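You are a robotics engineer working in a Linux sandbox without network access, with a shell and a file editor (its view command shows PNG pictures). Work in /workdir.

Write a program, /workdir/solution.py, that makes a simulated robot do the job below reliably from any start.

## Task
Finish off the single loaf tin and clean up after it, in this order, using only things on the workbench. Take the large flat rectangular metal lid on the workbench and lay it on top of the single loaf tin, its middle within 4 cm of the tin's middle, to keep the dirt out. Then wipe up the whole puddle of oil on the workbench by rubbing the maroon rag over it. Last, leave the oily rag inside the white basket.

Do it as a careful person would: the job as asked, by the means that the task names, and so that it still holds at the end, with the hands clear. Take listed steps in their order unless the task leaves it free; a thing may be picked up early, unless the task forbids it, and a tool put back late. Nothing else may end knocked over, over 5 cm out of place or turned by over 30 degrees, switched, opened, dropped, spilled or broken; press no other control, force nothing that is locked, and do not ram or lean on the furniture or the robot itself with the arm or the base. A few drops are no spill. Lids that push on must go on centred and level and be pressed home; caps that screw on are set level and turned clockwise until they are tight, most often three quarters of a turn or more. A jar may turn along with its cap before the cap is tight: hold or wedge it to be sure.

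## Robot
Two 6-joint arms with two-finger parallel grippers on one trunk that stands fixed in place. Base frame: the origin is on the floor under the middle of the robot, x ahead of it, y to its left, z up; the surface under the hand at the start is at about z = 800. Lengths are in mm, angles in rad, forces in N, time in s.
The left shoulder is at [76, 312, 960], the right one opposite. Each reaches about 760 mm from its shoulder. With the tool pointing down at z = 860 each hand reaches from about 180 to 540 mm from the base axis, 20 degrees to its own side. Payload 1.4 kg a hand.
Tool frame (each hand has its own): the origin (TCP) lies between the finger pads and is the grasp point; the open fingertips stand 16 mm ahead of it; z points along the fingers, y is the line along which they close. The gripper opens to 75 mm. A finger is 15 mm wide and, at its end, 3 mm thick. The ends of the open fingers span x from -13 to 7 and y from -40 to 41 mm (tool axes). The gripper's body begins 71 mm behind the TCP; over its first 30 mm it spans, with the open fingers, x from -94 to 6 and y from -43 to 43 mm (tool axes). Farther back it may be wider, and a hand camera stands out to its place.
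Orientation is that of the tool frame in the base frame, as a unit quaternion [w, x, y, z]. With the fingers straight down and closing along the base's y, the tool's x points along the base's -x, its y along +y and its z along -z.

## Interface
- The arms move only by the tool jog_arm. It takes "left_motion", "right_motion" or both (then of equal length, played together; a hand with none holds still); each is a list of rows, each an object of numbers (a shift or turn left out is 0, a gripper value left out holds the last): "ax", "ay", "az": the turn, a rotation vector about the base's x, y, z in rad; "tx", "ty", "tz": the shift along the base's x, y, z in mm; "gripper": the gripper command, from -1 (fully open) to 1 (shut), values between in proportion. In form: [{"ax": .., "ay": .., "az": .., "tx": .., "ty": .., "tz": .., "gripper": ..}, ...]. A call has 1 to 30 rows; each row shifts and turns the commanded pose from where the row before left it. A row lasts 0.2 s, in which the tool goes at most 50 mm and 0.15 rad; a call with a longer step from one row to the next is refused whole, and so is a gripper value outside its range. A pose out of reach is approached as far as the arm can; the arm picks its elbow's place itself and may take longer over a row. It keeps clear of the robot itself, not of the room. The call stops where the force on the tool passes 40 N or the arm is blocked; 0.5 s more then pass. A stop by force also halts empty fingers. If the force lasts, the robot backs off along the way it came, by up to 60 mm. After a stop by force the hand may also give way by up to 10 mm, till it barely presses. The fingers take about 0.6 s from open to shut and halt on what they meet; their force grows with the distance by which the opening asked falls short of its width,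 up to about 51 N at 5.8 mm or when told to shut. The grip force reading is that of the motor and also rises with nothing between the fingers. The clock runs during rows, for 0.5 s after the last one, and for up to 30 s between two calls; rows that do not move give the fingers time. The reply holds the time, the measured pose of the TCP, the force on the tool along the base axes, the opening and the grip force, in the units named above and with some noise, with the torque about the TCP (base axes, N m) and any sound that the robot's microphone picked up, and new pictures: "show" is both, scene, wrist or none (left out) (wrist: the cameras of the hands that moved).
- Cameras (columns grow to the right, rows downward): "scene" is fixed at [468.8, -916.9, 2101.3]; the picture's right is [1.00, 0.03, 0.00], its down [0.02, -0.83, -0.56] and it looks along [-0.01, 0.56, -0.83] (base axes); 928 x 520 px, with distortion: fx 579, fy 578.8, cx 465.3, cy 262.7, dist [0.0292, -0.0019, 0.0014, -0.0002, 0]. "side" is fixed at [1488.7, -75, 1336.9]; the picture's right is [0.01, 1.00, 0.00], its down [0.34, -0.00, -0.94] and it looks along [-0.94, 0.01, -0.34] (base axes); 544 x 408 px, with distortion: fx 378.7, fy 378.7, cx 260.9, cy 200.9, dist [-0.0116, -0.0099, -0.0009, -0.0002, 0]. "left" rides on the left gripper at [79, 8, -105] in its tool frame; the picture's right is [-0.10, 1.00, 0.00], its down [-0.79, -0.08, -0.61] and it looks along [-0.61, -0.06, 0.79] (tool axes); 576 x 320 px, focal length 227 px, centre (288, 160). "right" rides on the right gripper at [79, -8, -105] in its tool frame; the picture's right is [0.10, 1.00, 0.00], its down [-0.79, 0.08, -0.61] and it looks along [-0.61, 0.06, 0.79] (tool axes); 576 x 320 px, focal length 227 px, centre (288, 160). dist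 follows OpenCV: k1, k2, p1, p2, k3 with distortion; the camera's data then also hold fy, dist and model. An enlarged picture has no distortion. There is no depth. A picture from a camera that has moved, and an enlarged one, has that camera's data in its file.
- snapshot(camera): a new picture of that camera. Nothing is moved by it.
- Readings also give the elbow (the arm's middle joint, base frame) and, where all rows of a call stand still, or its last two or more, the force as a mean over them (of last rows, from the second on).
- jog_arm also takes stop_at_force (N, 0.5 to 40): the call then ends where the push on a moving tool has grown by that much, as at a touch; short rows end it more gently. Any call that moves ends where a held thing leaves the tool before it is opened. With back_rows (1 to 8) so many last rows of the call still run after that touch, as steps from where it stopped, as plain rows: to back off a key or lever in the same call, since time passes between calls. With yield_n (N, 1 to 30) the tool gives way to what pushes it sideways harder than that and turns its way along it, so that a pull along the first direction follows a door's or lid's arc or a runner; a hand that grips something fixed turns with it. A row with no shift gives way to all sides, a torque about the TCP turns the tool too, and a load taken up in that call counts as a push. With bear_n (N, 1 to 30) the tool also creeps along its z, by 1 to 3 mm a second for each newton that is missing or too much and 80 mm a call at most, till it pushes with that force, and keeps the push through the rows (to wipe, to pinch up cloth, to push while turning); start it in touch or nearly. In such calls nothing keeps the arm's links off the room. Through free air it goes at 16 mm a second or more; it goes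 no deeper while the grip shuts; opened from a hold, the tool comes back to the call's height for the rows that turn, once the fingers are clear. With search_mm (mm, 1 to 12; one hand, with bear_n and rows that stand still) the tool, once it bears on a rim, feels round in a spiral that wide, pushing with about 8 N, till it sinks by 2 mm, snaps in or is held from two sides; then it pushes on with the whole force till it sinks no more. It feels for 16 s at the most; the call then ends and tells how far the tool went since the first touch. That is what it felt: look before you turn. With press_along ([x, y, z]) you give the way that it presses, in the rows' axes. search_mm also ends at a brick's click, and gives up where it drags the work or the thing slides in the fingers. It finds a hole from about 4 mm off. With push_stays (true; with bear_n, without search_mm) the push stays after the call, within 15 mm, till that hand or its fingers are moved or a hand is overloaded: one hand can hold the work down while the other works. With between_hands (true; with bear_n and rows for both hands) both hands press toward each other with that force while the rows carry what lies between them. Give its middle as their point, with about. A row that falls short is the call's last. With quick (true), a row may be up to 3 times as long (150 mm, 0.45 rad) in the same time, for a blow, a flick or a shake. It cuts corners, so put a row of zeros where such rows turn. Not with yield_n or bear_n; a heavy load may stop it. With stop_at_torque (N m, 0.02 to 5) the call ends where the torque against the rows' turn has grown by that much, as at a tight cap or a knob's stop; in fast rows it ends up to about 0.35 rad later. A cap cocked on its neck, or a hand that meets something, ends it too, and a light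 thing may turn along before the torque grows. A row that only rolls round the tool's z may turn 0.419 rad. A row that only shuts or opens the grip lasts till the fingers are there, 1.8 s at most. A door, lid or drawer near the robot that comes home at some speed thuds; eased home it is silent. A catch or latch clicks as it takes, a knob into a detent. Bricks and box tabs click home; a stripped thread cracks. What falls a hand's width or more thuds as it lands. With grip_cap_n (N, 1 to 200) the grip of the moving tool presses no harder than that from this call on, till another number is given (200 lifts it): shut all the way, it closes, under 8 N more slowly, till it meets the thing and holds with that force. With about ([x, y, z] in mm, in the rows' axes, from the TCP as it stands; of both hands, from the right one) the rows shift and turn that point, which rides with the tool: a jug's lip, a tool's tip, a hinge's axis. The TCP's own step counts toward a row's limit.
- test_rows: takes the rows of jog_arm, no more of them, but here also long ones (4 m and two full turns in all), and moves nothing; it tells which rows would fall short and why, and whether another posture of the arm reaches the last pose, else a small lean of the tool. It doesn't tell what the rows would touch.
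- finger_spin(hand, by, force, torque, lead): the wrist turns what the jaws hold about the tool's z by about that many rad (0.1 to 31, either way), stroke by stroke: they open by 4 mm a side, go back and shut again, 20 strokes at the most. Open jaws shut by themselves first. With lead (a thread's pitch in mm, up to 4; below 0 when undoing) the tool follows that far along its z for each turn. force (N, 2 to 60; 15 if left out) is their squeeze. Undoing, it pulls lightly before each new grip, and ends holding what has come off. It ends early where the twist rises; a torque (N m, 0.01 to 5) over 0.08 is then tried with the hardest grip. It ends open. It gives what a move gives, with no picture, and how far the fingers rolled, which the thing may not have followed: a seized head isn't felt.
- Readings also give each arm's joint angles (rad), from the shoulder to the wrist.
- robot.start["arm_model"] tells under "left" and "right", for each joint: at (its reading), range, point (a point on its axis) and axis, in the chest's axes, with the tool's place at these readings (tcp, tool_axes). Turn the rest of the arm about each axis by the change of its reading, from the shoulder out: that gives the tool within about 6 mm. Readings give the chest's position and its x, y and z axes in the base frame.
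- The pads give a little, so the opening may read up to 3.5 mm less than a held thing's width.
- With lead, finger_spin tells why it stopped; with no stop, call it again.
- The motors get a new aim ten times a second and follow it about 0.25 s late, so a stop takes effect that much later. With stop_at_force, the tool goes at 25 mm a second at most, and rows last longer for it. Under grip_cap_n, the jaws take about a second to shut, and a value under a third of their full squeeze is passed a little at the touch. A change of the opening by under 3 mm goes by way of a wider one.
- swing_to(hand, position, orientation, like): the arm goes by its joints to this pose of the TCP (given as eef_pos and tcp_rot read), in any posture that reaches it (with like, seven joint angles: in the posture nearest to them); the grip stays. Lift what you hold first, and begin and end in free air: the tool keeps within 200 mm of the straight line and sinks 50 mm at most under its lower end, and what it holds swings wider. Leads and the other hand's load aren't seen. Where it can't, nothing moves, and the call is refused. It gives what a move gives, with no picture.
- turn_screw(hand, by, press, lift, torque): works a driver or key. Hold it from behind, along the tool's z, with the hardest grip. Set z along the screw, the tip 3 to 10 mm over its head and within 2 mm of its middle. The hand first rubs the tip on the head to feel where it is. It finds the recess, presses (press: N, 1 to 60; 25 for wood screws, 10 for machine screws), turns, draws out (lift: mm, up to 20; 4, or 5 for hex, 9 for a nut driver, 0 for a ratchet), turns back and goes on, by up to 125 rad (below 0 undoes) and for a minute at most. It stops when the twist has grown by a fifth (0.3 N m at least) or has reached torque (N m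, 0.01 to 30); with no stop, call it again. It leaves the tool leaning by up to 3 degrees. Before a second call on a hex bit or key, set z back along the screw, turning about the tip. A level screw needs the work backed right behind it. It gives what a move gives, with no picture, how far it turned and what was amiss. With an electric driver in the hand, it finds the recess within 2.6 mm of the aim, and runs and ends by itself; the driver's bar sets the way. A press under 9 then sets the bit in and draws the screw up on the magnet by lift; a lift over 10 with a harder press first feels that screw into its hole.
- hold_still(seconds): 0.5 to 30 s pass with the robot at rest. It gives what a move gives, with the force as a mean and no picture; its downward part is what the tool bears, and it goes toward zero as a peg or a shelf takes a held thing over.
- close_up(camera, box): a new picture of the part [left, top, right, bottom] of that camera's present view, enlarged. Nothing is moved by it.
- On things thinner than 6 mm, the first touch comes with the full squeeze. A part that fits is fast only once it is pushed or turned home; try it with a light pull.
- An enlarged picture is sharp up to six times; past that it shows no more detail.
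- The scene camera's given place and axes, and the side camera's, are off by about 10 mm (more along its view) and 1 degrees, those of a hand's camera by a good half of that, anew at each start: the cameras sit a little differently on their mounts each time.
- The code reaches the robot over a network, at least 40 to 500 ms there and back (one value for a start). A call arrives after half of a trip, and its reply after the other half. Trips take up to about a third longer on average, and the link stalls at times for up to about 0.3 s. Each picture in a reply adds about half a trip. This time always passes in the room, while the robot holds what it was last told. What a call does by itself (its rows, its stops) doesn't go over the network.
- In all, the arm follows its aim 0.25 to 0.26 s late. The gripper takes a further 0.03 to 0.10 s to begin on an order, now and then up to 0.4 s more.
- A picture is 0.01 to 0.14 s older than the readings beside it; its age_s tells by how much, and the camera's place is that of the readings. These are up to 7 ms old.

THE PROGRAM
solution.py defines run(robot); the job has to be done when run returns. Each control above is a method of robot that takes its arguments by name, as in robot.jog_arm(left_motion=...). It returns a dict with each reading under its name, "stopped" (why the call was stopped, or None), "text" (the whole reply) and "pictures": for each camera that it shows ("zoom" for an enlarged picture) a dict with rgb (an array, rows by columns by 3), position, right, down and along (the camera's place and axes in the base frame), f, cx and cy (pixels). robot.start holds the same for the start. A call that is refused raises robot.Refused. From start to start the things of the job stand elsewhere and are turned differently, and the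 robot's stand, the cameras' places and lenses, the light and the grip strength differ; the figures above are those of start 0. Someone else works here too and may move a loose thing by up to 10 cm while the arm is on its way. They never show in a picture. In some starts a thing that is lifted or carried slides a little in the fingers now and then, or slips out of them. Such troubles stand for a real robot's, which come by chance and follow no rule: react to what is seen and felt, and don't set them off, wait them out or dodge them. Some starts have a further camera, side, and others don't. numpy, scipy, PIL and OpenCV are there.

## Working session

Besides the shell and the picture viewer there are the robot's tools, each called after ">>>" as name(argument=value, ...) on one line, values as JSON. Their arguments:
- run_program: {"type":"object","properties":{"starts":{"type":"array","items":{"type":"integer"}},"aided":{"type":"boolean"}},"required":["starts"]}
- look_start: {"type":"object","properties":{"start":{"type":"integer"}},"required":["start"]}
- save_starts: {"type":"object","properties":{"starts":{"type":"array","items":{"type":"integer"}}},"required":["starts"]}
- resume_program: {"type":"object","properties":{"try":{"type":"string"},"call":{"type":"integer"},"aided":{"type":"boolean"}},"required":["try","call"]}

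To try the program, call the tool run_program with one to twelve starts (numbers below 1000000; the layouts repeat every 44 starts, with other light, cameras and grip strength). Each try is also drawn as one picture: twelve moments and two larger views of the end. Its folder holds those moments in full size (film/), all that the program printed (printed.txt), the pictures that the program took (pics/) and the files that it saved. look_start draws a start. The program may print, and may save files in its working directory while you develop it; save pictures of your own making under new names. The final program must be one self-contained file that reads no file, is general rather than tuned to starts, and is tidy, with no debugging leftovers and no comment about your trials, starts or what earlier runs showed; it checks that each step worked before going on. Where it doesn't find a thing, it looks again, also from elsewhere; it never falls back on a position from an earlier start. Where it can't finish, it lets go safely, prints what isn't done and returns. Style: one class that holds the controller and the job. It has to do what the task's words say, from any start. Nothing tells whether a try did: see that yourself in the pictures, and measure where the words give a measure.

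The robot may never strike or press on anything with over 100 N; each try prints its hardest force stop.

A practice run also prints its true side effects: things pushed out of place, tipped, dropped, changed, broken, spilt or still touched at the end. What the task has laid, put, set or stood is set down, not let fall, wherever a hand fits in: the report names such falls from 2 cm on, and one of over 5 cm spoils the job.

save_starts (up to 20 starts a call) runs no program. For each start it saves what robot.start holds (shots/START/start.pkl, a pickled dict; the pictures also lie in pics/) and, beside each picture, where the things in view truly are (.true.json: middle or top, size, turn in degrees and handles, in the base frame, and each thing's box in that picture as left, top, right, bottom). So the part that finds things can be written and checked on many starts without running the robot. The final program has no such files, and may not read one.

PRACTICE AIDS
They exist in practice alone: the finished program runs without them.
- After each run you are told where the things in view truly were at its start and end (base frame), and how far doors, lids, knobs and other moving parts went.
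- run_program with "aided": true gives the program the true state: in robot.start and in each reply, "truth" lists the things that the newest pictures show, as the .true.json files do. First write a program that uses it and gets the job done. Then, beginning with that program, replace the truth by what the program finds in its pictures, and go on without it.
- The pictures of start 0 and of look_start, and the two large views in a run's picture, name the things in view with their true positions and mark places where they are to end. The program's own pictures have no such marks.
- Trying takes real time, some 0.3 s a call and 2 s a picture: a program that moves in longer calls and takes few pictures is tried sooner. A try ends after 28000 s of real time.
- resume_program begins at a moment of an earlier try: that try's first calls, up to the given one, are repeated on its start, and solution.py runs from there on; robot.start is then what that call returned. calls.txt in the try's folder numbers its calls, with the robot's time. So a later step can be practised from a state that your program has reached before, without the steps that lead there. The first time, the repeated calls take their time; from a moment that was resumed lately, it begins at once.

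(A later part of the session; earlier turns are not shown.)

```bash
cd /workdir && cat src/c_see.py
```

```text
# ---------------------------------------------------------------- finding things

def hide_arms(pic, joints):
    """The picture with a mask over the parts that the arms may cover."""
    hidden = np.zeros(pic["rgb"].shape[:2], np.uint8)
    for hand, q in joints.items():
        points, rot = arm_points(hand, q)
        palm, camera = points[4] + rot @ [-44, 0, -85], points[4] + rot @ [65, 0, -110]
        links = [(points[0], points[1], 55), (points[1], points[2], 55), (points[2], points[3], 60),
                 (points[3], palm, 65), (palm, camera, 40), (palm, points[4], 42)]
        for a, b, radius in links:
            for point in np.linspace(a, b, 12):
                depth = max((point - pic["position"]) @ pic["along"], 100)
                cv2.circle(hidden, project(pic, point).astype(int).tolist(), int(radius * pic["f"] / depth), 255, -1)
    return dict(pic, hidden=hidden)


def hide_fingers(pic, tool, gap):
    """A hand camera's picture with a mask over the fingers and the gripper's body."""
    hidden = np.zeros(pic["rgb"].shape[:2], np.uint8)
    wedge = np.array([[7, 0, 16], [-8, 3, 16], [7, 30, -58], [7, 0, -58], [-88, 0, -58], [-88, 30, -58]]) + gap / 2 * Y
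    body = np.array([[x, y, -66] for x in (7, -60) for y in (-62, 62)] + [[7, y, -100] for y in (-62, 62)])
    for part in (wedge, wedge * [1, -1, 1], body):
        cv2.fillConvexPoly(hidden, cv2.convexHull(project(pic, placed(part, tool)).astype(np.int32)), 255)
    return dict(pic, hidden=cv2.dilate(hidden, np.ones((27, 27))))


def hide_lid(pic, lid):
    """The picture with the lid added to its mask."""
    hidden = pic["hidden"].copy()
    corners = np.vstack([rectangle(LID[0] + 10, LID[1] + 10, z) for z in (0, -LID[2])])
    cv2.fillConvexPoly(hidden, cv2.convexHull(project(pic, placed(corners, lid)).astype(np.int32)), 255)
    return dict(pic, hidden=hidden)


def camera_shift(pic, tool, gap):
    """How far a hand camera is from its given place, judged by where it shows the open fingertips."""
    tips = placed(np.array([[6.7, side * (gap / 2 + 1.6), 13.7] for side in (-1, 1)]), tool)
    level = cv2.GaussianBlur(pic["rgb"].max(-1).astype(np.float32), (0, 0), 0.7)
    rays = []
    for column, row in project(pic, tips).astype(int):
        patch = level[row - 30:row + 50, column - 30:column + 31]
        _, labels = cv2.connectedComponents(np.uint8(patch < (np.percentile(patch, 5) + np.median(patch[:40])) / 2))
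        rows, columns = np.nonzero(labels == 1 + np.argmax(np.bincount(labels[-1], minlength=2)[1:]))
        if len(rows) == 0 or rows.min() == 0:
            return np.zeros(3)
        tip = column - 30 + columns[rows <= rows.min() + 1].mean(), row - 30 + rows.min()
        rays.append(unit(np.array([tip[0] - pic["cx"], tip[1] - pic["cy"], pic["f"]]) @ camera_axes(pic)))
    across = [np.eye(3) - np.outer(ray, ray) for ray in rays]
    targets = np.concatenate([matrix @ tip for matrix, tip in zip(across, tips)])
    place, misfit = np.linalg.lstsq(np.vstack(across), targets, rcond=None)[:2]
    shift = (place - pic["position"]) @ tool[1]
    return shift if misfit.sum() < 6 and np.linalg.norm(shift) < 30 else np.zeros(3)


def bench_colour(pic):
    """The tint and brightness of the bare wood: the commonest colour on the bench that is near a light brown."""
    rgb, _, seen = top_view(pic, WORK_AREA[0] + 200 * Y, 400, 6)
    tints, wood = tint(rgb), np.array([0.2, 0.28])
    for width in (0.1, 0.07, 0.05, 0.04):
        weights = seen * np.exp(-((tints - wood) ** 2).sum(-1) / width ** 2) + 1e-9
        wood = np.tensordot(weights, tints) / weights.sum()
    return wood, np.average(rgb.mean(-1), weights=weights)


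def anywhere(kind):
    return at_height(WORK_AREA[0], TOP[kind]), WORK_AREA[1]


def find_rectangles(pic, kind, middle, within):
    """Level rectangles round middle, and at its height, that look like this kind: (score, pose), best first."""
    step = 6
    length, width = (2 * round(size / step / 2 - 0.5) + 1 for size in SIZE[kind][:2])
    rgb, points, seen = top_view(pic, middle, step * round((within + 270) / step), step)
    grey = greyness(rgb, pic["wood"])
    level = np.log((rgb.mean(-1) + 25) / (pic["light"] + 25))
    rough = np.clip(cv2.morphologyEx(level, cv2.MORPH_GRADIENT, np.ones((3, 3))) / 0.1 - 0.4, 0, 1)
    holes = np.clip(cv2.blur(cv2.morphologyEx(level, cv2.MORPH_BLACKHAT, np.ones((5, 5))), (5, 5)) / 0.05, 0, 1)
    light = np.clip(1 + 2 * level, 0, 1)
    inner = {"lid": grey * light * (1 - rough), "tin": grey, "basket": light * (1 + grey) * (1 + holes) / 4}[kind]
    rim = cv2.dilate(cv2.morphologyEx(level, cv2.MORPH_TOPHAT, np.ones((3, 3))), np.ones((3, 3))) / 0.3
    contrast, rim = (-level / 0.4, np.minimum(rim, 0.7)) if kind == "tin" else (level / 0.3, 0 * rim)
    layers = np.dstack([np.where(seen, grey, np.nan), contrast, rim, np.where(seen, inner, 0.5)]).astype(np.float32)
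    yaws, scores = np.arange(0, 180, 5.0), []
    for yaw in yaws:
        spin = cv2.getRotationMatrix2D([len(rgb) // 2] * 2, yaw, 1)
        turned = cv2.warpAffine(layers, spin, seen.shape)
        score = cv2.blur(turned[..., 3], (length - 6, width - 6)) ** 2
        for axis, half, run in ((1, length // 2, (1, width - 2)), (0, width // 2, (length - 2, 1))):
            for sign in (-1, 1):
                inside, on, outside = (np.roll(turned, sign * (half + k), axis) for k in (-2, 0, 3))
                edge = np.maximum(np.maximum(*cv2.split(inside - outside)[:2]), on[..., 2])
                score *= np.sqrt(cv2.blur(np.clip(np.nan_to_num(edge, nan=0.6), 0.15, 1), run))
        scores.append(cv2.warpAffine(cv2.blur(score, (3, 3)), cv2.invertAffineTransform(spin), seen.shape))
    score, best = np.max(scores, 0), np.radians(yaws[np.argmax(scores, 0)])
    peaks = (score == cv2.dilate(score, np.ones((15, 15)))) & (np.linalg.norm(points - middle, axis=-1) < within)
    peaks = sorted(map(tuple, np.argwhere(peaks & (points[..., 0] > BEAM[1, 0] + 150))), key=lambda p: -score[p])
    return [(score[p], (points[p], turn(best[p] * UP))) for p in peaks[:8]]


def maroon(rgb, wood):
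    red, yellow = np.moveaxis(tint(rgb) - wood, -1, 0)
    return (red > 0.15) & (yellow < -0.17)


def patches(mask, least):
    """The connected parts of a mask that have at least so many cells, the largest first."""
    _, labels, stats, _ = cv2.connectedComponentsWithStats(np.uint8(mask))
    return [labels == i for i in 1 + np.argsort(-stats[1:, 4]) if stats[i, 4] >= least]


def find_rag(pic, lid):
    """The points of the bench, or of the lid, that the rag covers, and how far each is from its edge; or None."""
    step, eye = 4, pic["position"]
    rgb, points, seen = top_view(pic, WORK_AREA[0] + RAG_HEIGHT * UP, WORK_AREA[1] + 100, step)
    mask = cv2.medianBlur(np.uint8(maroon(rgb, pic["wood"]) & seen), 5)
    for patch in patches(mask, 3000 / step ** 2):
        raised = along_ray(eye, points[patch] - eye, lid[0][2] + RAG_HEIGHT)
        on_lid = distance_from(raised, "lid", lid) < 0
        depth = step * cv2.distanceTransform(np.uint8(patch), cv2.DIST_L2, 5)[patch]
        return np.where(on_lid[:, None], raised, points[patch]) - RAG_HEIGHT * UP, depth
    return None


def oil_map(pic, middle, span, step):
    """The bench round middle: its points, how much oil tints each, and which of them show wood, dry or oily."""
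    rgb, points, seen = top_view(pic, middle, span, step)
    red, yellow = np.moveaxis(tint(cv2.GaussianBlur(rgb, (0, 0), 1.2)), -1, 0)
    wood_red, wood_yellow = pic["wood"]
    bench = seen & (abs(red - wood_red) < 0.13) & (abs(yellow - wood_yellow - 0.07) < 0.17)
    bench = cv2.erode(np.uint8(bench & (rgb.mean(-1) > 0.3 * pic["light"])), np.ones((1 + 12 // step,) * 2)) > 0
    return points, yellow * wood_red / wood_yellow - red, bench


def find_puddle(pic):
    """Points of the largest oily patch that has wood all round it; None if there is none."""
    step = 3
    points, oil, bench = oil_map(pic, WORK_AREA[0], WORK_AREA[1], step)
    in_reach = np.linalg.norm((points - arm_base("left"))[..., :2], axis=-1) < 720
    for patch in patches(bench & in_reach & (oil > 0.045), 1000 / step ** 2):
        around = (cv2.dilate(np.uint8(patch), np.ones((11, 11))) > 0) & ~patch
        if bench[around].mean() > 0.7 and np.median(oil[patch]) - np.median(oil[around]) > 0.045:
            return points[patch]
    return None


def find_smears(pic, middle):
    """The points round middle that are oily, down to single drops; None if that place is hidden."""
    points, oil, bench = oil_map(pic, middle, 90, 1)
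    if bench[40:-40, 40:-40].mean() < 0.97:
        return None
    low, usual = np.percentile(oil[bench], [16, 50])
    smears = patches(bench & (oil - usual > np.clip(3.3 * (usual - low), 0.033, 0.045)), 3)
    return points[np.any([np.zeros_like(bench), *smears], axis=0)]


def bench_edge(pic, point):
    """The x of the bench's near edge, level with a point on the bench."""
    points, _, bench = oil_map(pic, point, 330, 6)
    beside = abs(points[:, 0, 1] - point[1]) < 120
    xs = points[0, (bench[beside].mean(0) > 0.3) & (points[0, :, 0] > BEAM[1, 0]), 0]
    return xs.min(initial=point[0] - 40)


# ---------------------------------------------------------------- poses for the job

def facing(pose, direction):
    """The pose of an oblong thing, turned end for end if need be so that its x leads this way."""
    return pose if pose[1][:, 0] @ direction > 0 else (pose[0], pose[1] * [-1, -1, 1])


def lid_grip(slant, aside):
    """A pinch of the lid's free end with the fingers above and below it, slanting across its length."""
    z = turn(-slant * UP) @ X
    return np.array([22 - LID[0] / 2, aside, -1]), np.column_stack([np.cross(UP, z), UP, z])


def over_tin(tin, along, near, far, yaw=0.0):
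    """The lid shifted along the tin, with its near and far end so high over the rim, turned about its near end."""
    rot = turn(yaw * UP) @ turn((near - far) / LID[0] * Y)
    return combined(tin, (np.array([along - LID[0] / 2, 0, near]) + LID[0] / 2 * rot[:, 0], rot))


def pointing_down(hand, pos, lean):
    """The tool at pos, leaning its fingertips away from the arm's base by so many rad."""
    return np.array(pos, float), turn(heading(pos - arm_base(hand)) * UP) @ turn((np.pi - lean) * Y)


def distance_from(points, kind, pose):
    """How far points are from a thing's outline, seen from above; negative inside it."""
    beyond = abs(placed(points, inverse(pose))[..., :2]) - np.array(SIZE[kind][:2]) / 2
    return np.linalg.norm(np.maximum(beyond, 0), axis=-1) + np.minimum(beyond.max(-1), 0)


def clear_of_sight(chain, eye, point):
    """How far a chain of links passes from the line of sight to a point."""
    return np.linalg.norm(np.cross(np.linspace(chain[:-1], chain[1:], 6) - point, unit(eye - point)), axis=-1).min()


def strokes_over(points, axis):
    """The turning points of strokes to and fro along x or y that cover these points."""
    low, high = points.min(0), points.max(0)
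    ends = [low[axis] - 58, high[axis] + 58]
    lines = np.linspace(low[1 - axis] - 25, high[1 - axis] + 25, int((high - low)[1 - axis] / 18) + 4)
    corners = np.array([(end, line) for i, line in enumerate(lines) for end in ends[::(-1) ** i]])
    return corners[:, ::(-1) ** axis]
```

```bash
cd /workdir && sed -n 1,380p src/d_ctl.py
```

```text
# ---------------------------------------------------------------- the robot and its job

class Failed(Exception):
    """A step did not work."""


class Job:
    PARK = np.array([-1.4, -0.2, 1.8, 1.0, np.pi / 2, 0.0])
    LOOKOUT = np.array([0.2, -0.1, 1.3, 1.45, np.pi / 2, 0.0])

    def __init__(self, robot):
        self.robot = robot
        self.readings = dict(robot.start)
        self.aim = {hand: self.joints(hand) for hand in SIDE}
        self.joint_error = {hand: np.zeros(6) for hand in SIDE}
        self.base_error = {hand: np.zeros(3) for hand in SIDE}
        self.mount_error = {hand: camera_shift(robot.start["pictures"][hand], self.pose(hand), self.gap(hand))
                            for hand in SIDE}
        self.fixed = {name: pic for name, pic in robot.start["pictures"].items() if name not in SIDE}
        self.shut = {hand: False for hand in SIDE}
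        self.colours = {name: bench_colour(pic) for name, pic in robot.start["pictures"].items()}
        self.things, self.camera_error = {}, {}
        self.round_tin = self.puddle = self.edge = None
        self.taken = self.lid_source = self.hold = self.first_hold = None
        self.watching = False
        self.overshoot, self.nudges = 10, 0

    # ------------------------------------------------------------ arms

    def joints(self, hand):
        return np.array(self.readings[hand + "_joint angles"])[[0, 1, 3, 4, 5, 6]]

    def gap(self, hand):
        return self.readings[hand + "_finger_gap"]

    def holding(self, hand):
        return self.shut[hand] and self.gap(hand) > 0.7

    def pose_at(self, hand, q):
        """Where the tool truly is when the joints read q."""
        pos, rot = tool_pose(hand, q + self.joint_error[hand])
        return pos + self.base_error[hand], rot

    def solve(self, hand, pose):
        """The readings that bring the tool nearest to this pose, and the reach that is to spare in mm."""
        pos = pose[0] - self.base_error[hand]
        q = joints_for(hand, pos, pose[1])
        short = pos - tool_pose(hand, q)[0]
        pos, rot = tool_pose(hand, q - self.joint_error[hand])
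        q = joints_for(hand, pos + short, rot)
        points, _ = arm_points(hand, q)
        return q, UPPER_ARM + FOREARM - np.linalg.norm(points[2] - points[0]) - np.linalg.norm(pos + short - points[4])

    def joints_at(self, hand, pose):
        """The readings that put the tool at this pose, leant about the TCP where the wrist would meet its end."""
        for _ in range(12):
            q, spare = self.solve(hand, pose)
            beyond = q[3] - np.clip(q[3], *LIMITS[3])
            if abs(beyond) < 1e-3:
                break
            pose = pose[0], turn(-0.6 * beyond * turn(-SIDE[hand] * q[0] * UP) @ Y) @ pose[1]
        if spare < -25 or to_limits(q).min() < -0.025:
            raise Failed(f"the {hand} arm cannot reach where it has to go")
        return q

    def leeway(self, hand, pose):
        """How easy a pose is for the arm: 1 or more with room in every joint, 0 at a limit, negative beyond."""
        q, spare = self.solve(hand, pose)
        return min(spare / 15, (to_limits(q) / [0.15, 0.15, 0.1, 0.15, 0.25, 0.15]).min())

    def pose(self, hand):
        return self.pose_at(hand, self.joints(hand))

    def aimed(self, hand):
        return self.pose_at(hand, self.aim[hand])

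    def follow(self, hand, path, step=45, gap=None, rest=0):
        """Go along a dense path of joint readings in rows of at most step mm, then stand for rest rows."""
        poses = [tool_pose(hand, q) for q in [self.aim[hand], *path]]

        def change(a, b):
            return np.r_[b[0] - a[0], turn_vector(b[1] @ a[1].T)]

        stops = poses[:1]
        for pose, after in zip(poses[1:], poses[2:]):
            if (np.linalg.norm(change(stops[-1], after).reshape(2, 3), axis=1) * [1, 310]).max() > step:
                stops.append(pose)
        stops += poses[-1:] * (1 + rest)
        names = "tx", "ty", "tz", "ax", "ay", "az"
        rows = [dict(zip(names, change(a, b).tolist())) for a, b in zip(stops, stops[1:])]
        if gap is not None:
            rows[0]["gripper"] = 1 - 2 * gap / 75
            self.shut[hand] = gap == 0
        for first in range(0, len(rows), 30):
            reply = self.robot.jog_arm(**{hand + "_motion": rows[first:first + 30]})
            self.readings.update(reply)
            trouble = reply["stopped"] or next((key for key in reply if "out of reach" in key), None)
            if trouble:
                self.aim[hand] = self.joints(hand)
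                raise Failed(f"the {hand} arm stopped: {trouble}")
        self.aim[hand] = path[-1]

    def move(self, hand, *poses, step=25, **how):
        """Go in straight lines through these poses."""
        path = []
        for (pos, rot), (next_pos, next_rot) in zip((self.aimed(hand), *poses), poses):
            change = np.r_[next_pos - pos, turn_vector(next_rot @ rot.T)]
            count = int(8 * max(np.linalg.norm(change[:3]), 310 * np.linalg.norm(change[3:])) / step) + 2
            path += [self.joints_at(hand, nudged((pos, rot), change * t)) for t in np.linspace(0, 1, count)]
        self.follow(hand, path, step, **how)

    def shift(self, hand, by, **how):
        pos, rot = self.aimed(hand)
        self.move(hand, (pos + by, rot), **how)

    def swing(self, hand, q, **how):
        """Go by the joints, through free air."""
        self.follow(hand, np.linspace(self.aim[hand], q, 500), **how)

    def settle(self, hand, pose, tolerance=3):
        """Take out what the soft joints leave between the tool and this pose."""
        for _ in range(3):
            pos, rot = self.pose(hand)
            miss = np.r_[pose[0] - pos, turn_vector(pose[1] @ rot.T)]
            if np.linalg.norm(miss[:3]) < tolerance:
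                break
            self.move(hand, nudged(self.aimed(hand), 0.8 * miss))

    def grip(self, hand, gap):
        self.follow(hand, [self.aim[hand]], gap=gap, rest=4)

    def park(self, hand):
        """Rise clear of the things on the bench and swing aside, out of the cameras' way."""
        self.watching &= hand != "right"
        q = self.aim[hand].copy()
        while tool_pose(hand, q)[0][2] < 1020 and q[1] > -0.6:
            q[1] -= 0.02
        if q[1] != self.aim[hand][1]:
            self.swing(hand, q, step=30)
        if not np.allclose(q, self.PARK):
            self.swing(hand, self.PARK)

    def withdraw(self, hand):
        """Draw empty fingers back from whatever they may be under, and park."""
        pos, rot = self.aimed(hand)
        if pos[2] < BENCH + 140 and self.leeway(hand, (pos - 50 * rot[:, 2], rot)) > 0:
            with suppress(Failed):
                self.shift(hand, -50 * rot[:, 2], step=15)
        self.park(hand)

    # ------------------------------------------------------------ eyes

    def prepared(self, camera, pic):
        """A camera's picture with its true place, the bench's colour and what the arms hide."""
        if camera in SIDE:
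            read, true = tool_pose(camera, self.joints(camera)), self.pose(camera)
            place = placed(placed(pic["position"], inverse(read)) + self.mount_error[camera], true)
            pic = corrected(pic, np.r_[place - pic["position"], turn_vector(true[1] @ read[1].T)])
            pic = hide_fingers(pic, true, self.gap(camera))
        else:
            joints = {hand: self.joints(hand) + self.joint_error[hand] for hand in SIDE}
            pic = hide_arms(corrected(pic, self.camera_error[camera]), joints)
        return dict(pic, wood=self.colours[camera][0], light=self.colours[camera][1], camera=camera)

    def picture(self, camera):
        return self.prepared(camera, self.robot.snapshot(camera=camera)["pictures"][camera])

    def close_up(self, camera, points, margin=60):
        """An enlarged picture from a fixed camera that takes in these points and a margin in mm."""
        whole = corrected(self.fixed[camera], self.camera_error[camera])
        pixels = project(whole, points)
        margin = margin * whole["f"] / np.linalg.norm(np.mean(points, axis=0) - whole["position"])
        size = np.array(whole["rgb"].shape[1::-1])
        low = np.clip(pixels.min(0) - margin, 0, size - 24)
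        high = np.clip(pixels.max(0) + margin, low + 24, size)
        reply = self.robot.close_up(camera=camera, box=np.r_[low, high].astype(int).tolist())
        return self.prepared(camera, reply["pictures"]["zoom"])

    def without_lid(self, pic, kind):
        """The picture with the lid masked if the loaf tin is sought, since the two look alike."""
        return hide_lid(pic, self.things["lid"]) if kind == "tin" and "lid" in self.things else pic

    def close_up_of(self, camera, kind, pose):
        corners = placed(rectangle(*SIZE[kind][:2]), pose)
        return self.without_lid(self.picture(camera) if camera in SIDE else self.close_up(camera, corners), kind)

    def true_cameras(self):
        """Correct the fixed cameras' places by the robot's beam and by the things of known size and height.

        The things were found by the scene camera, so they are moved along with its rays.
        """
        cameras, kinds, eye = list(self.fixed), list(self.things), self.fixed["scene"]["position"]

        def fix_of(camera, x):
            shift, spin = x[:6 * len(cameras)].reshape(-1, 2, 3)[cameras.index(camera)]
            return np.r_[shift @ camera_axes(self.fixed[camera]), spin]

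        def pose_of(kind, x):
            (pos, rot), fix = self.things[kind], fix_of("scene", x)
            slide_x, slide_y, yaw = x[6 * len(cameras):].reshape(-1, 3)[kinds.index(kind)]
            pos = along_ray(eye + fix[:3], turn(fix[3:]) @ (pos - eye), TOP[kind])
            return pos + [slide_x, slide_y, 0], turn(yaw * UP) @ rot

        def view_of(camera, kind):
            if kind == "beam":
                pic = self.close_up(camera, np.array([[x, y, BEAM[1, 2]] for x in BEAM[:, 0] for y in BEAM[:, 1]]))
                pieces = box_outline(pic, *BEAM, 40)
                return pic, kind, lambda x: project(corrected(pic, fix_of(camera, x)), pieces)
            pic = self.close_up_of(camera, kind, self.things[kind])
            return pic, kind, lambda x: outline(corrected(pic, fix_of(camera, x)), kind, pose_of(kind, x))

        views = [view_of(camera, kind) for camera in cameras for kind in ["beam", *kinds]]
        x, _ = fit_edges(views, [8, 8, 13, 0.012, 0.012, 0.012] * len(cameras) + [5, 5, 0.03] * len(kinds))
        self.camera_error = {camera: fix_of(camera, x) for camera in cameras}
        self.things = {kind: pose_of(kind, x) for kind in kinds}

    def true_arm(self, hand, kind, pose):
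        """Correct an arm's readings by what its camera shows of a thing whose pose is known."""
        pic, q, tool = self.picture(hand), self.joints(hand), self.pose(hand)

        def draw(x):
            pos, rot = tool_pose(hand, q + x[:6])
            return outline(pic, kind, combined(tool, combined(inverse((pos + x[6:], rot)), pose)))

        x, (share,) = fit_edges([(pic, kind, draw)], [0.04, 0.04, 0.06, 0.085, 0.085, 0.085, 9, 9, 7])
        if share < 0.7:
            raise Failed(f"the {hand} hand's camera does not show the {kind}")
        self.joint_error[hand], self.base_error[hand] = x[:6], x[6:]

    def watch_tin(self):
        """Bring the right hand's camera beside the loaf tin, as a second viewpoint for laying the lid."""
        self.grip("right", 4)
        pic, tool, tin = self.picture("right"), self.pose("right"), self.place_of("tin")
        edges = placed(1.3 * top_edges("lid"), over_tin(tin, 10, 20, 20))
        ends, eye = placed(np.array([-X, X]) * TIN[0] / 3, tin), self.fixed["scene"]["position"]

        def merit(q):
            chain, rot = arm_points("right", q)
            seen = in_view(pic, project(pic, placed(edges, combined(tool, inverse((chain[-1], rot)))))).mean()
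            fingers, camera = placed(np.array([chain[-1], chain[-1] + rot @ HAND_CAMERA]), inverse(tin))
            room = min(fingers[2] - 130, -fingers[1] - 190, -camera[1] - 220, 0)
            clear = min(150, *(clear_of_sight(chain, eye, end) for end in ends))
            return 800 * seen + 10 * room + 3 * clear - np.linalg.norm(camera)

        choices = product(np.arange(-1.2, 0.3, 0.1), np.arange(-0.4, 1.2, 0.2), np.arange(0.6, 2.1, 0.2), [1.4],
                          np.arange(0.7, 1.7, 0.3), [-0.6, 0, 0.6])
        self.swing("right", max(np.array(list(choices)), key=merit), rest=1)
        try:
            self.true_arm("right", "tin", tin)
            self.watching = True
        except Failed:
            self.park("right")

    def lid_views(self, lid, cameras):
        """Pictures of the lid from these cameras, and from the right hand's if it watches that place."""
        watched = self.watching and np.linalg.norm(lid[0] - self.things["tin"][0]) < 150
        return [self.close_up_of(camera, "lid", lid) for camera in dict.fromkeys([*cameras] + ["right"] * int(watched))]

    def search(self, pic, kind, middle, within):
        """The lid, tin or basket round middle, and level at its height, in a picture; None if it does not show."""
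        basket = None if kind == "basket" else self.things.get("basket")
        for score, guess in find_rectangles(self.without_lid(pic, kind), kind, middle, within):
            if score < 0.25 or (basket and distance_from(guess[0], "basket", basket) < 25):
                continue
            slide = 25 if kind == "basket" else 12
            close = self.close_up_of(pic["camera"], kind, guess)
            (pos, rot), (share,) = measure([close], kind, guess, [slide, slide, 12, 0.015, 0.015, 0.05])
            if share > 0.7:
                pos = along_ray(pic["position"], pos - pic["position"], middle[2])
                return facing((pos, turn(heading(rot[:, 0]) * UP)), X + Y)
        return None

    def look_for(self, name, find):
        """What find makes of the first picture in which it finds anything, from one viewpoint after another."""
        for camera in ["scene", *self.fixed, *(hand for hand in SIDE if not self.holding(hand))]:
            if camera in SIDE:
                self.park(camera)
                self.swing(camera, self.LOOKOUT, gap=4, rest=1)
            found = find(self.picture(camera))
            if camera in SIDE:
                self.park(camera)
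            if found is not None:
                return found
        raise Failed(f"no camera shows the {name}")

    def locate(self, kind):
        """Find the lid, tin or basket afresh: round its last place if it has one, else anywhere."""
        area = (self.things[kind][0], 200) if kind in self.things else anywhere(kind)
        self.things[kind] = self.look_for(kind, lambda pic: self.search(pic, kind, *area))
        return self.things[kind]

    def locate_lid_at_any_height(self):
        """Find the lid once it has been in the hand: on the loaf tin, on the round tin or on the bench."""
        def find(pic):
            best, best_shares = None, [0]
            for z in (TOP["tin"] + 4, TOP["lid"], BENCH + LID[2]):
                guess = self.search(pic, "lid", at_height(self.things["lid"][0], z), 300)
                if guess is None:
                    continue
                pics = self.lid_views(guess, [pic["camera"], *self.fixed])
                lid, shares = measure(pics, "lid", guess, [8, 8, 8, 0.03, 0.03, 0.03])
                if max(shares) > 0.75 and sum(shares) > sum(best_shares) + 0.15:
                    best, best_shares = lid, shares
                if np.mean(best_shares) > 0.85:
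                    break
            return best

        self.things["lid"] = self.look_for("lid", find)
        return self.things["lid"]

    def seems_moved(self, kind):
        """Whether a thing's sides or its ends are missing from its last place, as far as that place can be seen."""
        is_end = abs(np.diff(top_edges(kind)[..., 1]).ravel()) > 1
        ends, sides = [], []
        for camera in self.fixed:
            pic = self.close_up_of(camera, kind, self.things[kind])
            pieces = outline(pic, kind, self.things[kind])
            missing, seen = edges_near(pic, kind, pieces, 5)[2].max(1) < 0.25, in_view(pic, pieces).all(1)
            ends += list(missing[seen & is_end])
            sides += list(missing[seen & ~is_end])
            if len(ends) > 2 and len(sides) > 9:
                break
        return any(sum(part) > max(2, 0.45 * len(part)) for part in (ends, sides))

    def place_of(self, kind):
        """A thing's last place if the cameras bear it out, else its new one."""
        return self.locate(kind) if kind not in self.things or self.seems_moved(kind) else self.things[kind]

    def survey(self):
        """Clear the cameras' view, find the things, and correct the cameras' places."""
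        self.things, self.camera_error = {}, {camera: np.zeros(6) for camera in self.fixed}
        for hand in SIDE:
            self.park(hand)
        pic = self.picture("scene")
        for kind in TOP:
            pose = self.search(pic, kind, *anywhere(kind))
            if pose is not None:
                self.things[kind] = pose
        self.true_cameras()
        self.round_tin = self.locate("lid")[0]

    # ------------------------------------------------------------ the lid

    def lid_approach(self, lid, grip):
        """Tool poses for a grip: looking at the lid, ready at its side or end, pinching it, and lifting it."""
        def shifted(x, y, z):
            return combined(lid, (grip[0] + [x, y, z], grip[1]))

        aside = grip[0][1]
        ready = max(shifted(-58, 0, 4), shifted(-20, 100 - aside, -7), key=lambda pose: self.leeway("left", pose))
        return shifted(5, 80 - aside, 125), ready, shifted(0, 0, 0), shifted(0, 0, 70)

    def plan_lid_grip(self, lid, tin):
        """The level pinch on the lid's near end, in the lid's frame, that leaves the joints most room."""
        def merit(choice):
            slant, aside = choice
            grip = lid_grip(slant, aside)
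            taking = min(self.leeway("left", pose) for pose in self.lid_approach(lid, grip))
            laying = min(self.leeway("left", combined(pose, grip)) for pose in lay_poses)
            return 1.5 * min(taking, 1) + min(laying, 1) - 0.4 * abs(slant - 0.75) - 0.004 * abs(aside)

        lay_poses = over_tin(tin, 15, 40, 40), over_tin(tin, -15, 20, 0)
        choices = [(slant, aside) for slant in np.arange(0.4, 1.4, 0.05) for aside in range(-30, 41, 10)]
        return lid_grip(*max(choices, key=merit))

    def still_there(self, kind):
        before = self.things[kind]
        if np.linalg.norm(self.place_of(kind)[0] - before[0]) > 5:
            raise Failed(f"the {kind} is no longer where it was")

    def take_lid(self, lid, tin):
        """Pinch the lid's overhanging near end from above and below, and lift it."""
        look, beside, pinch, lifted = self.lid_approach(lid, self.plan_lid_grip(lid, tin))
        self.swing("left", self.joints_at("left", look), gap=4, rest=1)
        self.still_there("lid")
        self.true_arm("left", "lid", lid)
        self.move("left", (beside[0] + 70 * UP, beside[1]), gap=64)
        self.still_there("lid")
```

```bash
cd /workdir && sed -n 381,760p src/d_ctl.py; cat dbg.py
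```

```text
        self.move("left", beside)
        self.still_there("lid")
        self.shift("left", at_height(pinch[0] - beside[0], 0), step=15)
        self.settle("left", pinch)
        self.grip("left", 0)
        self.taken, self.lid_source = "lid", lid
        self.hold = self.first_hold = combined(inverse(self.pose("left")), lid)
        if not self.holding("left"):
            raise Failed("the pinch missed the lid")
        self.shift("left", lifted[0] - pinch[0], step=10)

    def held_lid(self):
        return combined(self.pose("left"), self.hold)

    def see_held_lid(self):
        """Measure how the lid sits in the hand, searching more widely if it has slid."""
        self.things["lid"] = expected = self.held_lid()
        if not self.holding("left"):
            raise Failed("the lid is not in the hand")
        expected[0][2] = combined(self.pose("left"), self.first_hold)[0][2]
        pics = self.lid_views(expected, self.fixed)
        for spread, needed in (([6, 6, 5, 0.04, 0.04, 0.04], 0.9), ([15, 15, 10, 0.06, 0.08, 0.1], 0.75),
                               ([35, 35, 20, 0.08, 0.12, 0.2], 0.65)):
            lid, shares = measure(pics, "lid", expected, spread)
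            if max(shares) > needed:
                self.hold, self.things["lid"] = combined(inverse(self.pose("left")), lid), lid
                return lid
        raise Failed("the cameras do not show the lid in the hand")

    def steer_lid(self, *poses, **how):
        """Move the held lid through these poses, allowing for the arm's present sag."""
        handle = combined(inverse(self.held_lid()), self.aimed("left"))
        self.move("left", *(combined(pose, handle) for pose in poses), **how)

    def carry_lid(self, goal, share=1.0):
        """Swing the lid, level and above the tins, this share of the way to over a goal, and see how it sits."""
        lid = self.held_lid()
        start, end = (at_height(placed(-LID[0] / 2 * X, pose), TOP["tin"] + 65) for pose in (lid, goal))
        yaw, end_yaw = heading(lid[1][:, 0]), heading(goal[1][:, 0])
        turns = [(t, turn((yaw + (end_yaw - yaw) * t ** 1.3) * UP)) for t in np.linspace(0, share, 9)]
        self.steer_lid(*((start + t * (end - start) + LID[0] / 2 * rot[:, 0], rot) for t, rot in turns), step=22)
        self.see_held_lid()

    def bring_lid(self):
        """Carry the lid over the loaf tin. If the tin seems to have moved, draw back for a clear look at it."""
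        self.see_held_lid()
        for share in (0.5, 1):
            self.carry_lid(self.things["tin"], share)
            if self.seems_moved("tin"):
                self.carry_lid((self.round_tin, turn(1.3 * UP)))
                self.carry_lid(self.locate("tin"))
                break

    def lay_lid(self, tin):
        """Dip the far end just beyond the rim, work it till its flange drops over, and draw it home."""
        def heights():
            return placed(np.array([-X, X]) * LID[0] / 2, self.held_lid())[:, 2] - tin[0][2]

        for near, far in ((35, 35), (28, 20), (22, -8)):
            self.steer_lid(over_tin(tin, self.overshoot, near, far), step=8)
            self.see_held_lid()
        for sway in (0.04, 0.06, 0.08):
            near = max(heights()[0] - 1, 22)
            self.steer_lid(*(over_tin(tin, self.overshoot, near, -5, yaw) for yaw in (sway, -sway, 0)), step=5)
            self.see_held_lid()
            if heights()[1] < 5:
                break
        self.steer_lid(over_tin(tin, -8, max(heights()[0] - 4, 18), 0), step=5)

    def release_lid(self):
        """Slip the fingers out from the lid's near end. If the lid comes along, they end up holding it again."""
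        self.things["lid"] = lid = self.held_lid()
        self.shift("left", 8 * UP, gap=18, step=3, rest=1)
        self.shift("left", -65 * at_height(lid[1][:, 0], 0) - 8 * UP, step=8)
        self.grip("left", 0)
        if self.holding("left"):
            self.overshoot = min(self.overshoot + 6, 22)
            raise Failed("the lid came along with the fingers")
        self.shift("left", 60 * UP, step=20)
        self.park("left")

    def nudge_lid(self, lid, tin):
        """Press two fingertips on a lid that lies askew on the loaf tin, and slide it into place."""
        lid = facing((lid[0], turn(heading(lid[1][:, 0]) * UP)), tin[1][:, 0])
        x, y, z = placed((50 - LID[0] / 2) * X, combined(inverse(tin), lid))
        spot = placed(np.array([max(x, 45 - TIN[0] / 2), y / 2, z]), tin)
        self.nudges += 1
        self.park("right")
        self.swing("right", self.joints_at("right", self.down("right", spot + 140 * UP)), gap=55)
        self.press_down("right", self.down("right", spot + 60 * UP), 20)
        handle = combined(inverse(lid), self.aimed("right"))
        self.move("right", combined(over_tin(tin, 5, z, z), handle), step=5)
        self.go_to_height("right", spot[2] + 140)
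        self.park("right")

    def lid_is_on(self):
        """Whether the lid lies on the loaf tin's rim, centred and in line with it, or the two have moved together."""
        pos, rot = combined(inverse(self.things["tin"]), self.locate_lid_at_any_height())
        off, skew = np.linalg.norm(pos[:2]), np.arccos(min(abs(rot[0, 0]), 1))
        if off < 35 and abs(pos[2]) < 25:
            return (off < 28 and skew < 0.15) or self.nudges >= 2
        return off < 130 and abs(pos[2] - 3) < 9 and rot[2, 2] > np.cos(0.05) and self.seems_moved("tin")

    def cover_tin(self):
        if not self.holding("left"):
            self.withdraw("left")
            if self.lid_source and self.lid_is_on():
                return
            lid = self.place_of("lid")
            if self.lid_source and distance_from(lid[0], "tin", self.things["tin"]) < 0:
                self.nudge_lid(lid, self.things["tin"])
            elif placed(-LID[0] / 2 * X, lid)[2] < BENCH + 70:
                raise Failed("the lid lies too low for the fingers to get under it")
            else:
                if len(self.fixed) == 1 and not self.watching:
                    self.watch_tin()
                self.take_lid(lid, self.place_of("tin"))
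        if self.holding("left"):
            self.bring_lid()
            self.lay_lid(self.things["tin"])
            self.release_lid()
        if not self.lid_is_on():
            raise Failed("the lid does not lie on the tin")

    # ------------------------------------------------------------ the rag

    def down(self, hand, pos):
        """The tool at pos, as nearly upright as the joints allow."""
        poses = [pointing_down(hand, pos, lean) for lean in np.arange(0.2, 1.5, 0.02)]
        return max(poses, key=lambda pose: min(self.leeway(hand, pose), 0.7))

    def room(self, points):
        """How far these points are from the tins' and the basket's walls; ample if they are above them."""
        round_tin = np.linalg.norm((points - self.round_tin)[..., :2], axis=-1) - ROUND_TIN[0]
        tin, basket = (distance_from(points, kind, self.things[kind]) for kind in ("tin", "basket"))
        return np.where(points[..., 2] > TOP["tin"], 200, np.min([round_tin, tin, abs(basket + 12) - 12], axis=0))

    def pinch_room(self, hand, points, reach=PINCH_REACH):
        """How much reach and room are to spare, in mm, when this hand pinches at each of these points."""
        out = (points - arm_base(hand)) * [1, 1, 0]
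        far = np.linalg.norm(out, axis=-1)
        wrist = points - unit(out) * np.interp(far, [520, 650], [100, 130])[:, None]
        return np.min([reach - far, far - 230, self.room(points) - 65, self.room(wrist) - 45], axis=0)

    def bench_spots(self):
        return np.array([[x, y, BENCH] for x in np.arange(self.edge + 60, 760, 15) for y in range(-400, 601, 15)])

    def see_rag(self):
        return self.look_for("rag", lambda pic: find_rag(pic, self.things["lid"]))

    def rag_pinch(self, hand, rag, reach=PINCH_REACH):
        """The best point of the rag for this hand, and the margin that it leaves in mm."""
        points, depth = rag
        from_lid_edge = abs(distance_from(points, "lid", self.things["lid"]))
        margin = np.min([depth - 15, from_lid_edge - 40, self.pinch_room(hand, points, reach)], axis=0)
        best = np.argmax(np.minimum(margin, 30) + 0.05 * depth)
        return points[best], margin[best]

    def go_to_height(self, hand, z):
        here = self.aimed(hand)[0]
        self.move(hand, *(self.down(hand, pos) for pos in np.linspace(here, at_height(here, z), 5)), step=22)

    def press_down(self, hand, above, depth):
        """From a pose 60 mm above a surface, press on it till it holds the soft arm back by depth mm."""
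        self.move(hand, above)
        self.settle(hand, above, 6)
        self.shift(hand, -20 * UP, step=10)
        free = self.pose(hand)[0][2] - self.aimed(hand)[0][2]
        short = 25
        for _ in range(6):
            self.shift(hand, -short * UP, step=8)
            short = depth - (self.pose(hand)[0][2] - self.aimed(hand)[0][2] - free)
            if short < 3:
                return
        raise Failed(f"the {hand} hand feels nothing under it")

    def draw_rag_in(self, hand, point):
        """Press one fingertip on a rag that lies too far away to pinch, and pull it nearer."""
        pos, rot = pointing_down(hand, point + 60 * UP, 1.0)
        poses = [(pos - 39 * rot[:, 0], rot @ turn(roll * UP)) for roll in (np.pi / 2, -np.pi / 2)]
        above = max(poses, key=lambda pose: self.room(at_height(placed(HAND_CAMERA, pose), BENCH)))
        inward = -unit(at_height(rot[:, 2], 0))
        self.swing(hand, self.joints_at(hand, (above[0] + 50 * inward + 120 * UP, above[1])), gap=75)
        self.press_down(hand, above, 14)
        self.shift(hand, 130 * inward, step=12)
        self.shift(hand, 150 * UP)
        self.park(hand)

    def take_rag(self, hand):
        """Pinch the rag where it is easy to reach, and raise the pinch a little."""
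        rag = self.see_rag()
        (point, margin), (far_point, far_margin) = self.rag_pinch(hand, rag), self.rag_pinch(hand, rag, TOUCH_REACH)
        if margin < min(-5, far_margin):
            self.draw_rag_in(hand, far_point)
            rag = self.see_rag()
            point, margin = self.rag_pinch(hand, rag)
        if margin < -25:
            raise Failed("there is no room to pinch the rag")
        self.swing(hand, self.joints_at(hand, self.down(hand, at_height(point, BENCH + 250))), gap=55)
        self.go_to_height(hand, point[2] + 120)
        now = find_rag(self.picture("scene"), self.things["lid"])
        if now is not None and np.mean(cKDTree(rag[0]).query(now[0])[0] > 15) > 0.08:
            raise Failed("the rag is no longer where it was")
        on_lid = point[2] > BENCH + 50
        self.press_down(hand, self.down(hand, point + 60 * UP), 8 if on_lid else 14)
        self.grip(hand, 0)
        self.taken = "rag"
        self.go_to_height(hand, point[2] + (110 if on_lid else 70))
        if not self.holding(hand):
            raise Failed("the pinch missed the rag")
        if on_lid and self.seems_moved("lid"):
            self.lay_rag(hand, point[2] - BENCH + 35)
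            raise Failed("the lid came up with the rag")

    def carry_rag(self, hand, point, height):
        """Lift the rag to this height over the bench and take it over a point."""
        here = self.aimed(hand)[0]
        top, end = at_height(here, BENCH + height), at_height(point, BENCH + height)
        way = np.r_[np.linspace(here, top, 5)[1:], np.linspace(top, end, 5)[1:]]
        self.move(hand, *(self.down(hand, pos) for pos in way), step=28, rest=2)
        if not self.holding(hand):
            raise Failed("the rag is not in the hand")

    def lay_rag(self, hand, height):
        """Lower the rag till the pinch is this high over the bench, let go, and take the hand away."""
        self.go_to_height(hand, BENCH + height)
        self.grip(hand, 60)
        self.go_to_height(hand, BENCH + 190)
        self.park(hand)

    def rub(self, hand, oil):
        """Rub the rag over these points of the bench, first along x and then along y."""
        middle = (oil.min(0) + oil.max(0)) / 2
        self.carry_rag(hand, middle, 250)
        self.go_to_height(hand, BENCH + 80)
        self.press_down(hand, self.down(hand, middle + 60 * UP), 12)
        z = self.aimed(hand)[0][2]
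        corners = np.r_[strokes_over(oil, 0), strokes_over(oil, 1), [middle[:2]]]
        self.move(hand, *(self.down(hand, at_height(corner, z)) for corner in corners), step=20)

    def oil_left(self, hand):
        """Hold the rag where it does not hide the wiped place, and return the points that are still oily."""
        middle, eye = self.puddle.mean(0), self.fixed["scene"]["position"]

        def out_of_sight(spot):
            chain, _ = arm_points(hand, self.solve(hand, self.down(hand, spot + 270 * UP))[0])
            return min(clear_of_sight(np.vstack([chain, spot]), eye, middle), 200) - 0.1 * np.linalg.norm(spot - middle)

        spots = self.bench_spots()[::7]
        spots = spots[(spots[:, 0] > self.edge + 110) & (self.pinch_room(hand, spots) > 0)]
        while len(spots):
            spot = max(spots, key=out_of_sight)
            self.carry_rag(hand, spot, 270)
            smears = self.see_oil()
            if smears is not None:
                return smears
            spots = spots[np.linalg.norm(spots - spot, axis=-1) > 150]
        raise Failed("the wiped place is hidden")

    def see_oil(self):
        middle = self.puddle.mean(0)
        return find_smears(self.close_up("scene", middle + rectangle(180, 180), 10), middle)

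    def rag_hand(self):
        """The hand that holds the rag. If neither does, both are taken out of the way."""
        for hand in SIDE:
            if self.holding(hand):
                return hand
        for hand in SIDE:
            self.withdraw(hand)
        return None

    def wipe_oil(self):
        hand = self.rag_hand()
        if self.puddle is None:
            self.puddle = self.look_for("puddle", find_puddle)
            self.edge = bench_edge(self.picture("scene"), self.puddle.mean(0))
        if hand is None:
            self.place_of("basket")
            rag = self.see_rag()
            hand = max(SIDE, key=lambda hand: min(
                self.rag_pinch(hand, rag)[1], self.pinch_room(hand, self.puddle, PINCH_REACH - 50).min(), 0))
            self.take_rag(hand)
        oil = self.puddle
        for _ in range(4):
            self.rub(hand, oil)
            oil = self.oil_left(hand)
            if len(oil) == 0:
                return
        if len(oil) > WOOD_MARK:
            raise Failed("there is still oil on the bench")

    def put_rag_between_hands(self, hand):
        """Lay the rag on the bench where either hand reaches it."""
        spots = self.bench_spots()
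        margin = np.min([self.pinch_room(each, spots) for each in SIDE] + [spots[:, 0] - self.edge - 80], axis=0)
        self.carry_rag(hand, spots[np.argmax(margin)], 270)
        self.lay_rag(hand, 35)

    def rag_is_in(self):
        return np.percentile(distance_from(self.see_rag()[0], "basket", self.place_of("basket")), 99) < 0

    def stow_rag(self):
        if self.rag_hand() is None:
            if self.rag_is_in():
                return
            rag = self.see_rag()
            self.take_rag(max(("right", "left"), key=lambda hand: min(self.rag_pinch(hand, rag)[1], 0)))
        if self.holding("left"):
            self.put_rag_between_hands("left")
            self.take_rag("right")
        self.carry_rag("right", self.place_of("basket")[0], 440)
        self.still_there("basket")
        self.lay_rag("right", 60)
        if not self.rag_is_in():
            raise Failed("the rag is not inside the basket")

    # ------------------------------------------------------------ the whole job

    def look_over(self):
        """With the hands clear, see that the earlier steps still hold. A lid that was shifted is laid again."""
        self.cover_tin()
        smears = self.see_oil()
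        if smears is not None and len(smears) > WOOD_MARK:
            raise Failed("there is oil on the bench again")

    def let_go(self):
        """Set down what is held, the lid where it came from and the rag on the bench, and clear the hands."""
        for hand in SIDE:
            if self.holding(hand) and self.taken == "rag":
                self.put_rag_between_hands(hand)
            elif self.holding(hand):
                pos, rot = self.lid_source
                self.carry_lid(self.lid_source)
                self.steer_lid((pos + 3 * UP, rot), step=8)
                self.grip(hand, 50)
                self.shift(hand, -58 * rot[:, 0], step=15)
            self.withdraw(hand)

    def attempt(self, step, tries):
        for _ in range(tries):
            try:
                step()
                return True
            except (Failed, self.robot.Refused) as trouble:
                print(f"{step.__name__}: {trouble}")
        return False

    def work(self):
        steps = [("finding the things", self.survey, 2), ("laying the lid on the loaf tin", self.cover_tin, 6),
                 ("wiping up the oil", self.wipe_oil, 5), ("leaving the rag in the basket", self.stow_rag, 6),
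                 ("seeing that everything still holds", self.look_over, 2)]
        for done, (_, step, tries) in enumerate(steps):
            if not self.attempt(step, tries):
                self.attempt(self.let_go, 3)
                print("Not done:", "; ".join(name for name, _, _ in steps[done:]))
                return
        print("Done: the lid is on the loaf tin, the oil is wiped up, and the rag is in the basket.")


def run(robot):
    Job(robot).work()


# ======== debug wrapper (practice only)
import pickle, traceback
np.set_printoptions(precision=1, suppress=True, linewidth=220)
NAME={'lid':'large tin lid','tin':'large loaf tin','basket':'white basket','rag':'maroon rag'}
LOG=[]; KEEP={}
def log(*a):
    LOG.append(f"{SPY.t:6.1f} #{SPY.n} "+' '.join(f'{x:.2f}' if isinstance(x,(float,np.floating)) else str(x) for x in a))
class Spy:
    def __init__(s,robot):
        s.r=robot; s.start=robot.start; s.Refused=robot.Refused; s.T={}; s.t=0; s.n=0; s.calls=[]; s.note(robot.start)
    def note(s,r):
        for t in r.get('truth',[]):
            o=s.T.get(t['name']); s.T[t['name']]=t
            if o and 'centre' in t and 'centre' in o and np.linalg.norm(np.subtract(o['centre'],t['centre']))>(20 if 'rag' in t['name'] else 10) and not (('lid' in t['name'] or 'rag' in t['name']) and KEEP.get('held')):
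                log('MOVED',t['name'],o['centre'],'->',t['centre'],'yaw',o.get('yaw'),t.get('yaw'),'tilt',t.get('tilt'))
        if 'left_finger_gap' in r: KEEP['held']='job' in KEEP and any(KEEP['job'].shut.values())
        s.t=r.get('t',s.t)
    def __getattr__(s,name):
        def call(**kw):
            r=getattr(s.r,name)(**kw); s.note(r); s.n+=1; s.calls.append((name,kw,r))
            if r.get('stopped') or any('reach' in k or 'sound' in k or 'heard' in k for k in r): log('!!',r.get('stopped'),{k:r[k] for k in r if 'reach' in k or 'sound' in k or 'heard' in k})
            return r
        return call
def tpose(kind):
    t=SPY.T.get(NAME[kind])
    if t is None: return None
    c=np.array(t['centre'],float); c[2]+=SIZE[kind][2]/2
    return c,turn(np.radians(t['yaw']+(0 if kind=='basket' else 90))*UP),t['tilt']
def ang(R): return np.degrees([heading(R[:,0]),np.arcsin(R[2,0]),np.arcsin(R[2,1])])
def vs(kind,pose):
    if pose is None: return f'{kind} None'
    t=tpose(kind); m=90 if kind=='basket' else 180
    return f'{kind} {pose[0]} ypr {ang(pose[1])}'+('' if t is None else f' err {pose[0]-t[0]} yaw {(ang(pose[1])[0]-ang(t[1])[0]+m/2)%m-m/2:.1f} truetilt {t[2]}')
def deg(x): return np.r_[x[:3],np.degrees(x[3:6])]
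_fit=fit_edges
def fit_edges(views,spread):
    r=_fit(views,spread); KEEP['share']=(np.array(r[1])*100).astype(int); return r
def wrap(name,after):
    f=getattr(Job,name,None)
    if f is None: return
    def g(j,*a,**k):
        KEEP['job']=j; r=f(j,*a,**k)
        try: log(name,*after(j,r,*a))
        except Exception as e: log(name,'logfail',repr(e))
        return r
    setattr(Job,name,g)
def short(kind,pose):
    t=tpose(kind)
    return f'{kind} {pose[0]} {ang(pose[1])}'+('' if t is None else f' err {pose[0]-t[0]}')
def ends(j,l): return placed(placed(np.array([[-168,0,0],[168,0,0]]),l),inverse(j.things['tin']))
def ragt():
    t=SPY.T.get('maroon rag'); return '' if t is None else f"rag {t['centre']} top {t['top_z']}"
def hs(j,h): return f"p {j.pose(h)[0]} aim {j.aimed(h)[0]} lean {np.degrees(np.arccos(-j.pose(h)[1][2,2])):.0f} F {j.readings[h+'_force']} gap {j.gap(h)}"
wrap('locate',lambda j,r,k,*a:(short(k,r),KEEP['share']))
wrap('true_cameras',lambda j,r:(*[deg(v) for v in j.camera_error.values()],KEEP['share'],*[f'{k} {(j.things[k][0]-tpose(k)[0])[:2]}' for k in j.things if tpose(k)]))
wrap('true_arm',lambda j,r,h,*a:(np.degrees(j.joint_error[h]),j.base_error[h],KEEP['share'],j.mount_error[h]))
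wrap('see_held_lid',lambda j,r,*a:(*ends(j,r),'roll',ang(r[1])[2],'tcp',inverse(j.hold)[0],KEEP['share'],'err',r[0]-tpose('lid')[0] if tpose('lid') else ''))
wrap('press_down',lambda j,r,h,*a:(hs(j,h),))
wrap('take_rag',lambda j,r,h:(hs(j,h),ragt()))
wrap('carry_rag',lambda j,r,h,*a:(hs(j,h),))
wrap('rub',lambda j,r,h,oil:(h,oil.min(0)[:2],oil.max(0)[:2],'edge',j.edge,hs(j,h)))
wrap('see_oil',lambda j,r,*a:('hidden',) if r is None else (len(r),r.mean(0) if len(r) else ''))
wrap('seems_moved',lambda j,r,k:(k,r))
wrap('rag_pinch',lambda j,r,h,*a:(h,r[0],r[1]))
wrap('watch_tin',lambda j,r:(j.watching,j.aim['right'],KEEP['share']))
wrap('lid_is_on',lambda j,r:(r,short('lid',j.things['lid']),KEEP['share']))
_print=print
def print(*a): _print(*a); log('PRINT',*a)
_run=run
def run(robot):
    global SPY
    SPY=Spy(robot)
    try: _run(SPY)
    except Exception: log(traceback.format_exc())
    finally:
        open('log.txt','w').write('\n'.join(LOG)+'\n')
        if type(robot).__name__!='Replay':
            for _,_,r in SPY.calls:
                for p in r.get('pictures',{}).values(): p['rgb']=cv2.imencode('.png',p['rgb'])[1]
            pickle.dump((robot.start,SPY.calls),open('rec.pkl','wb'))
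```

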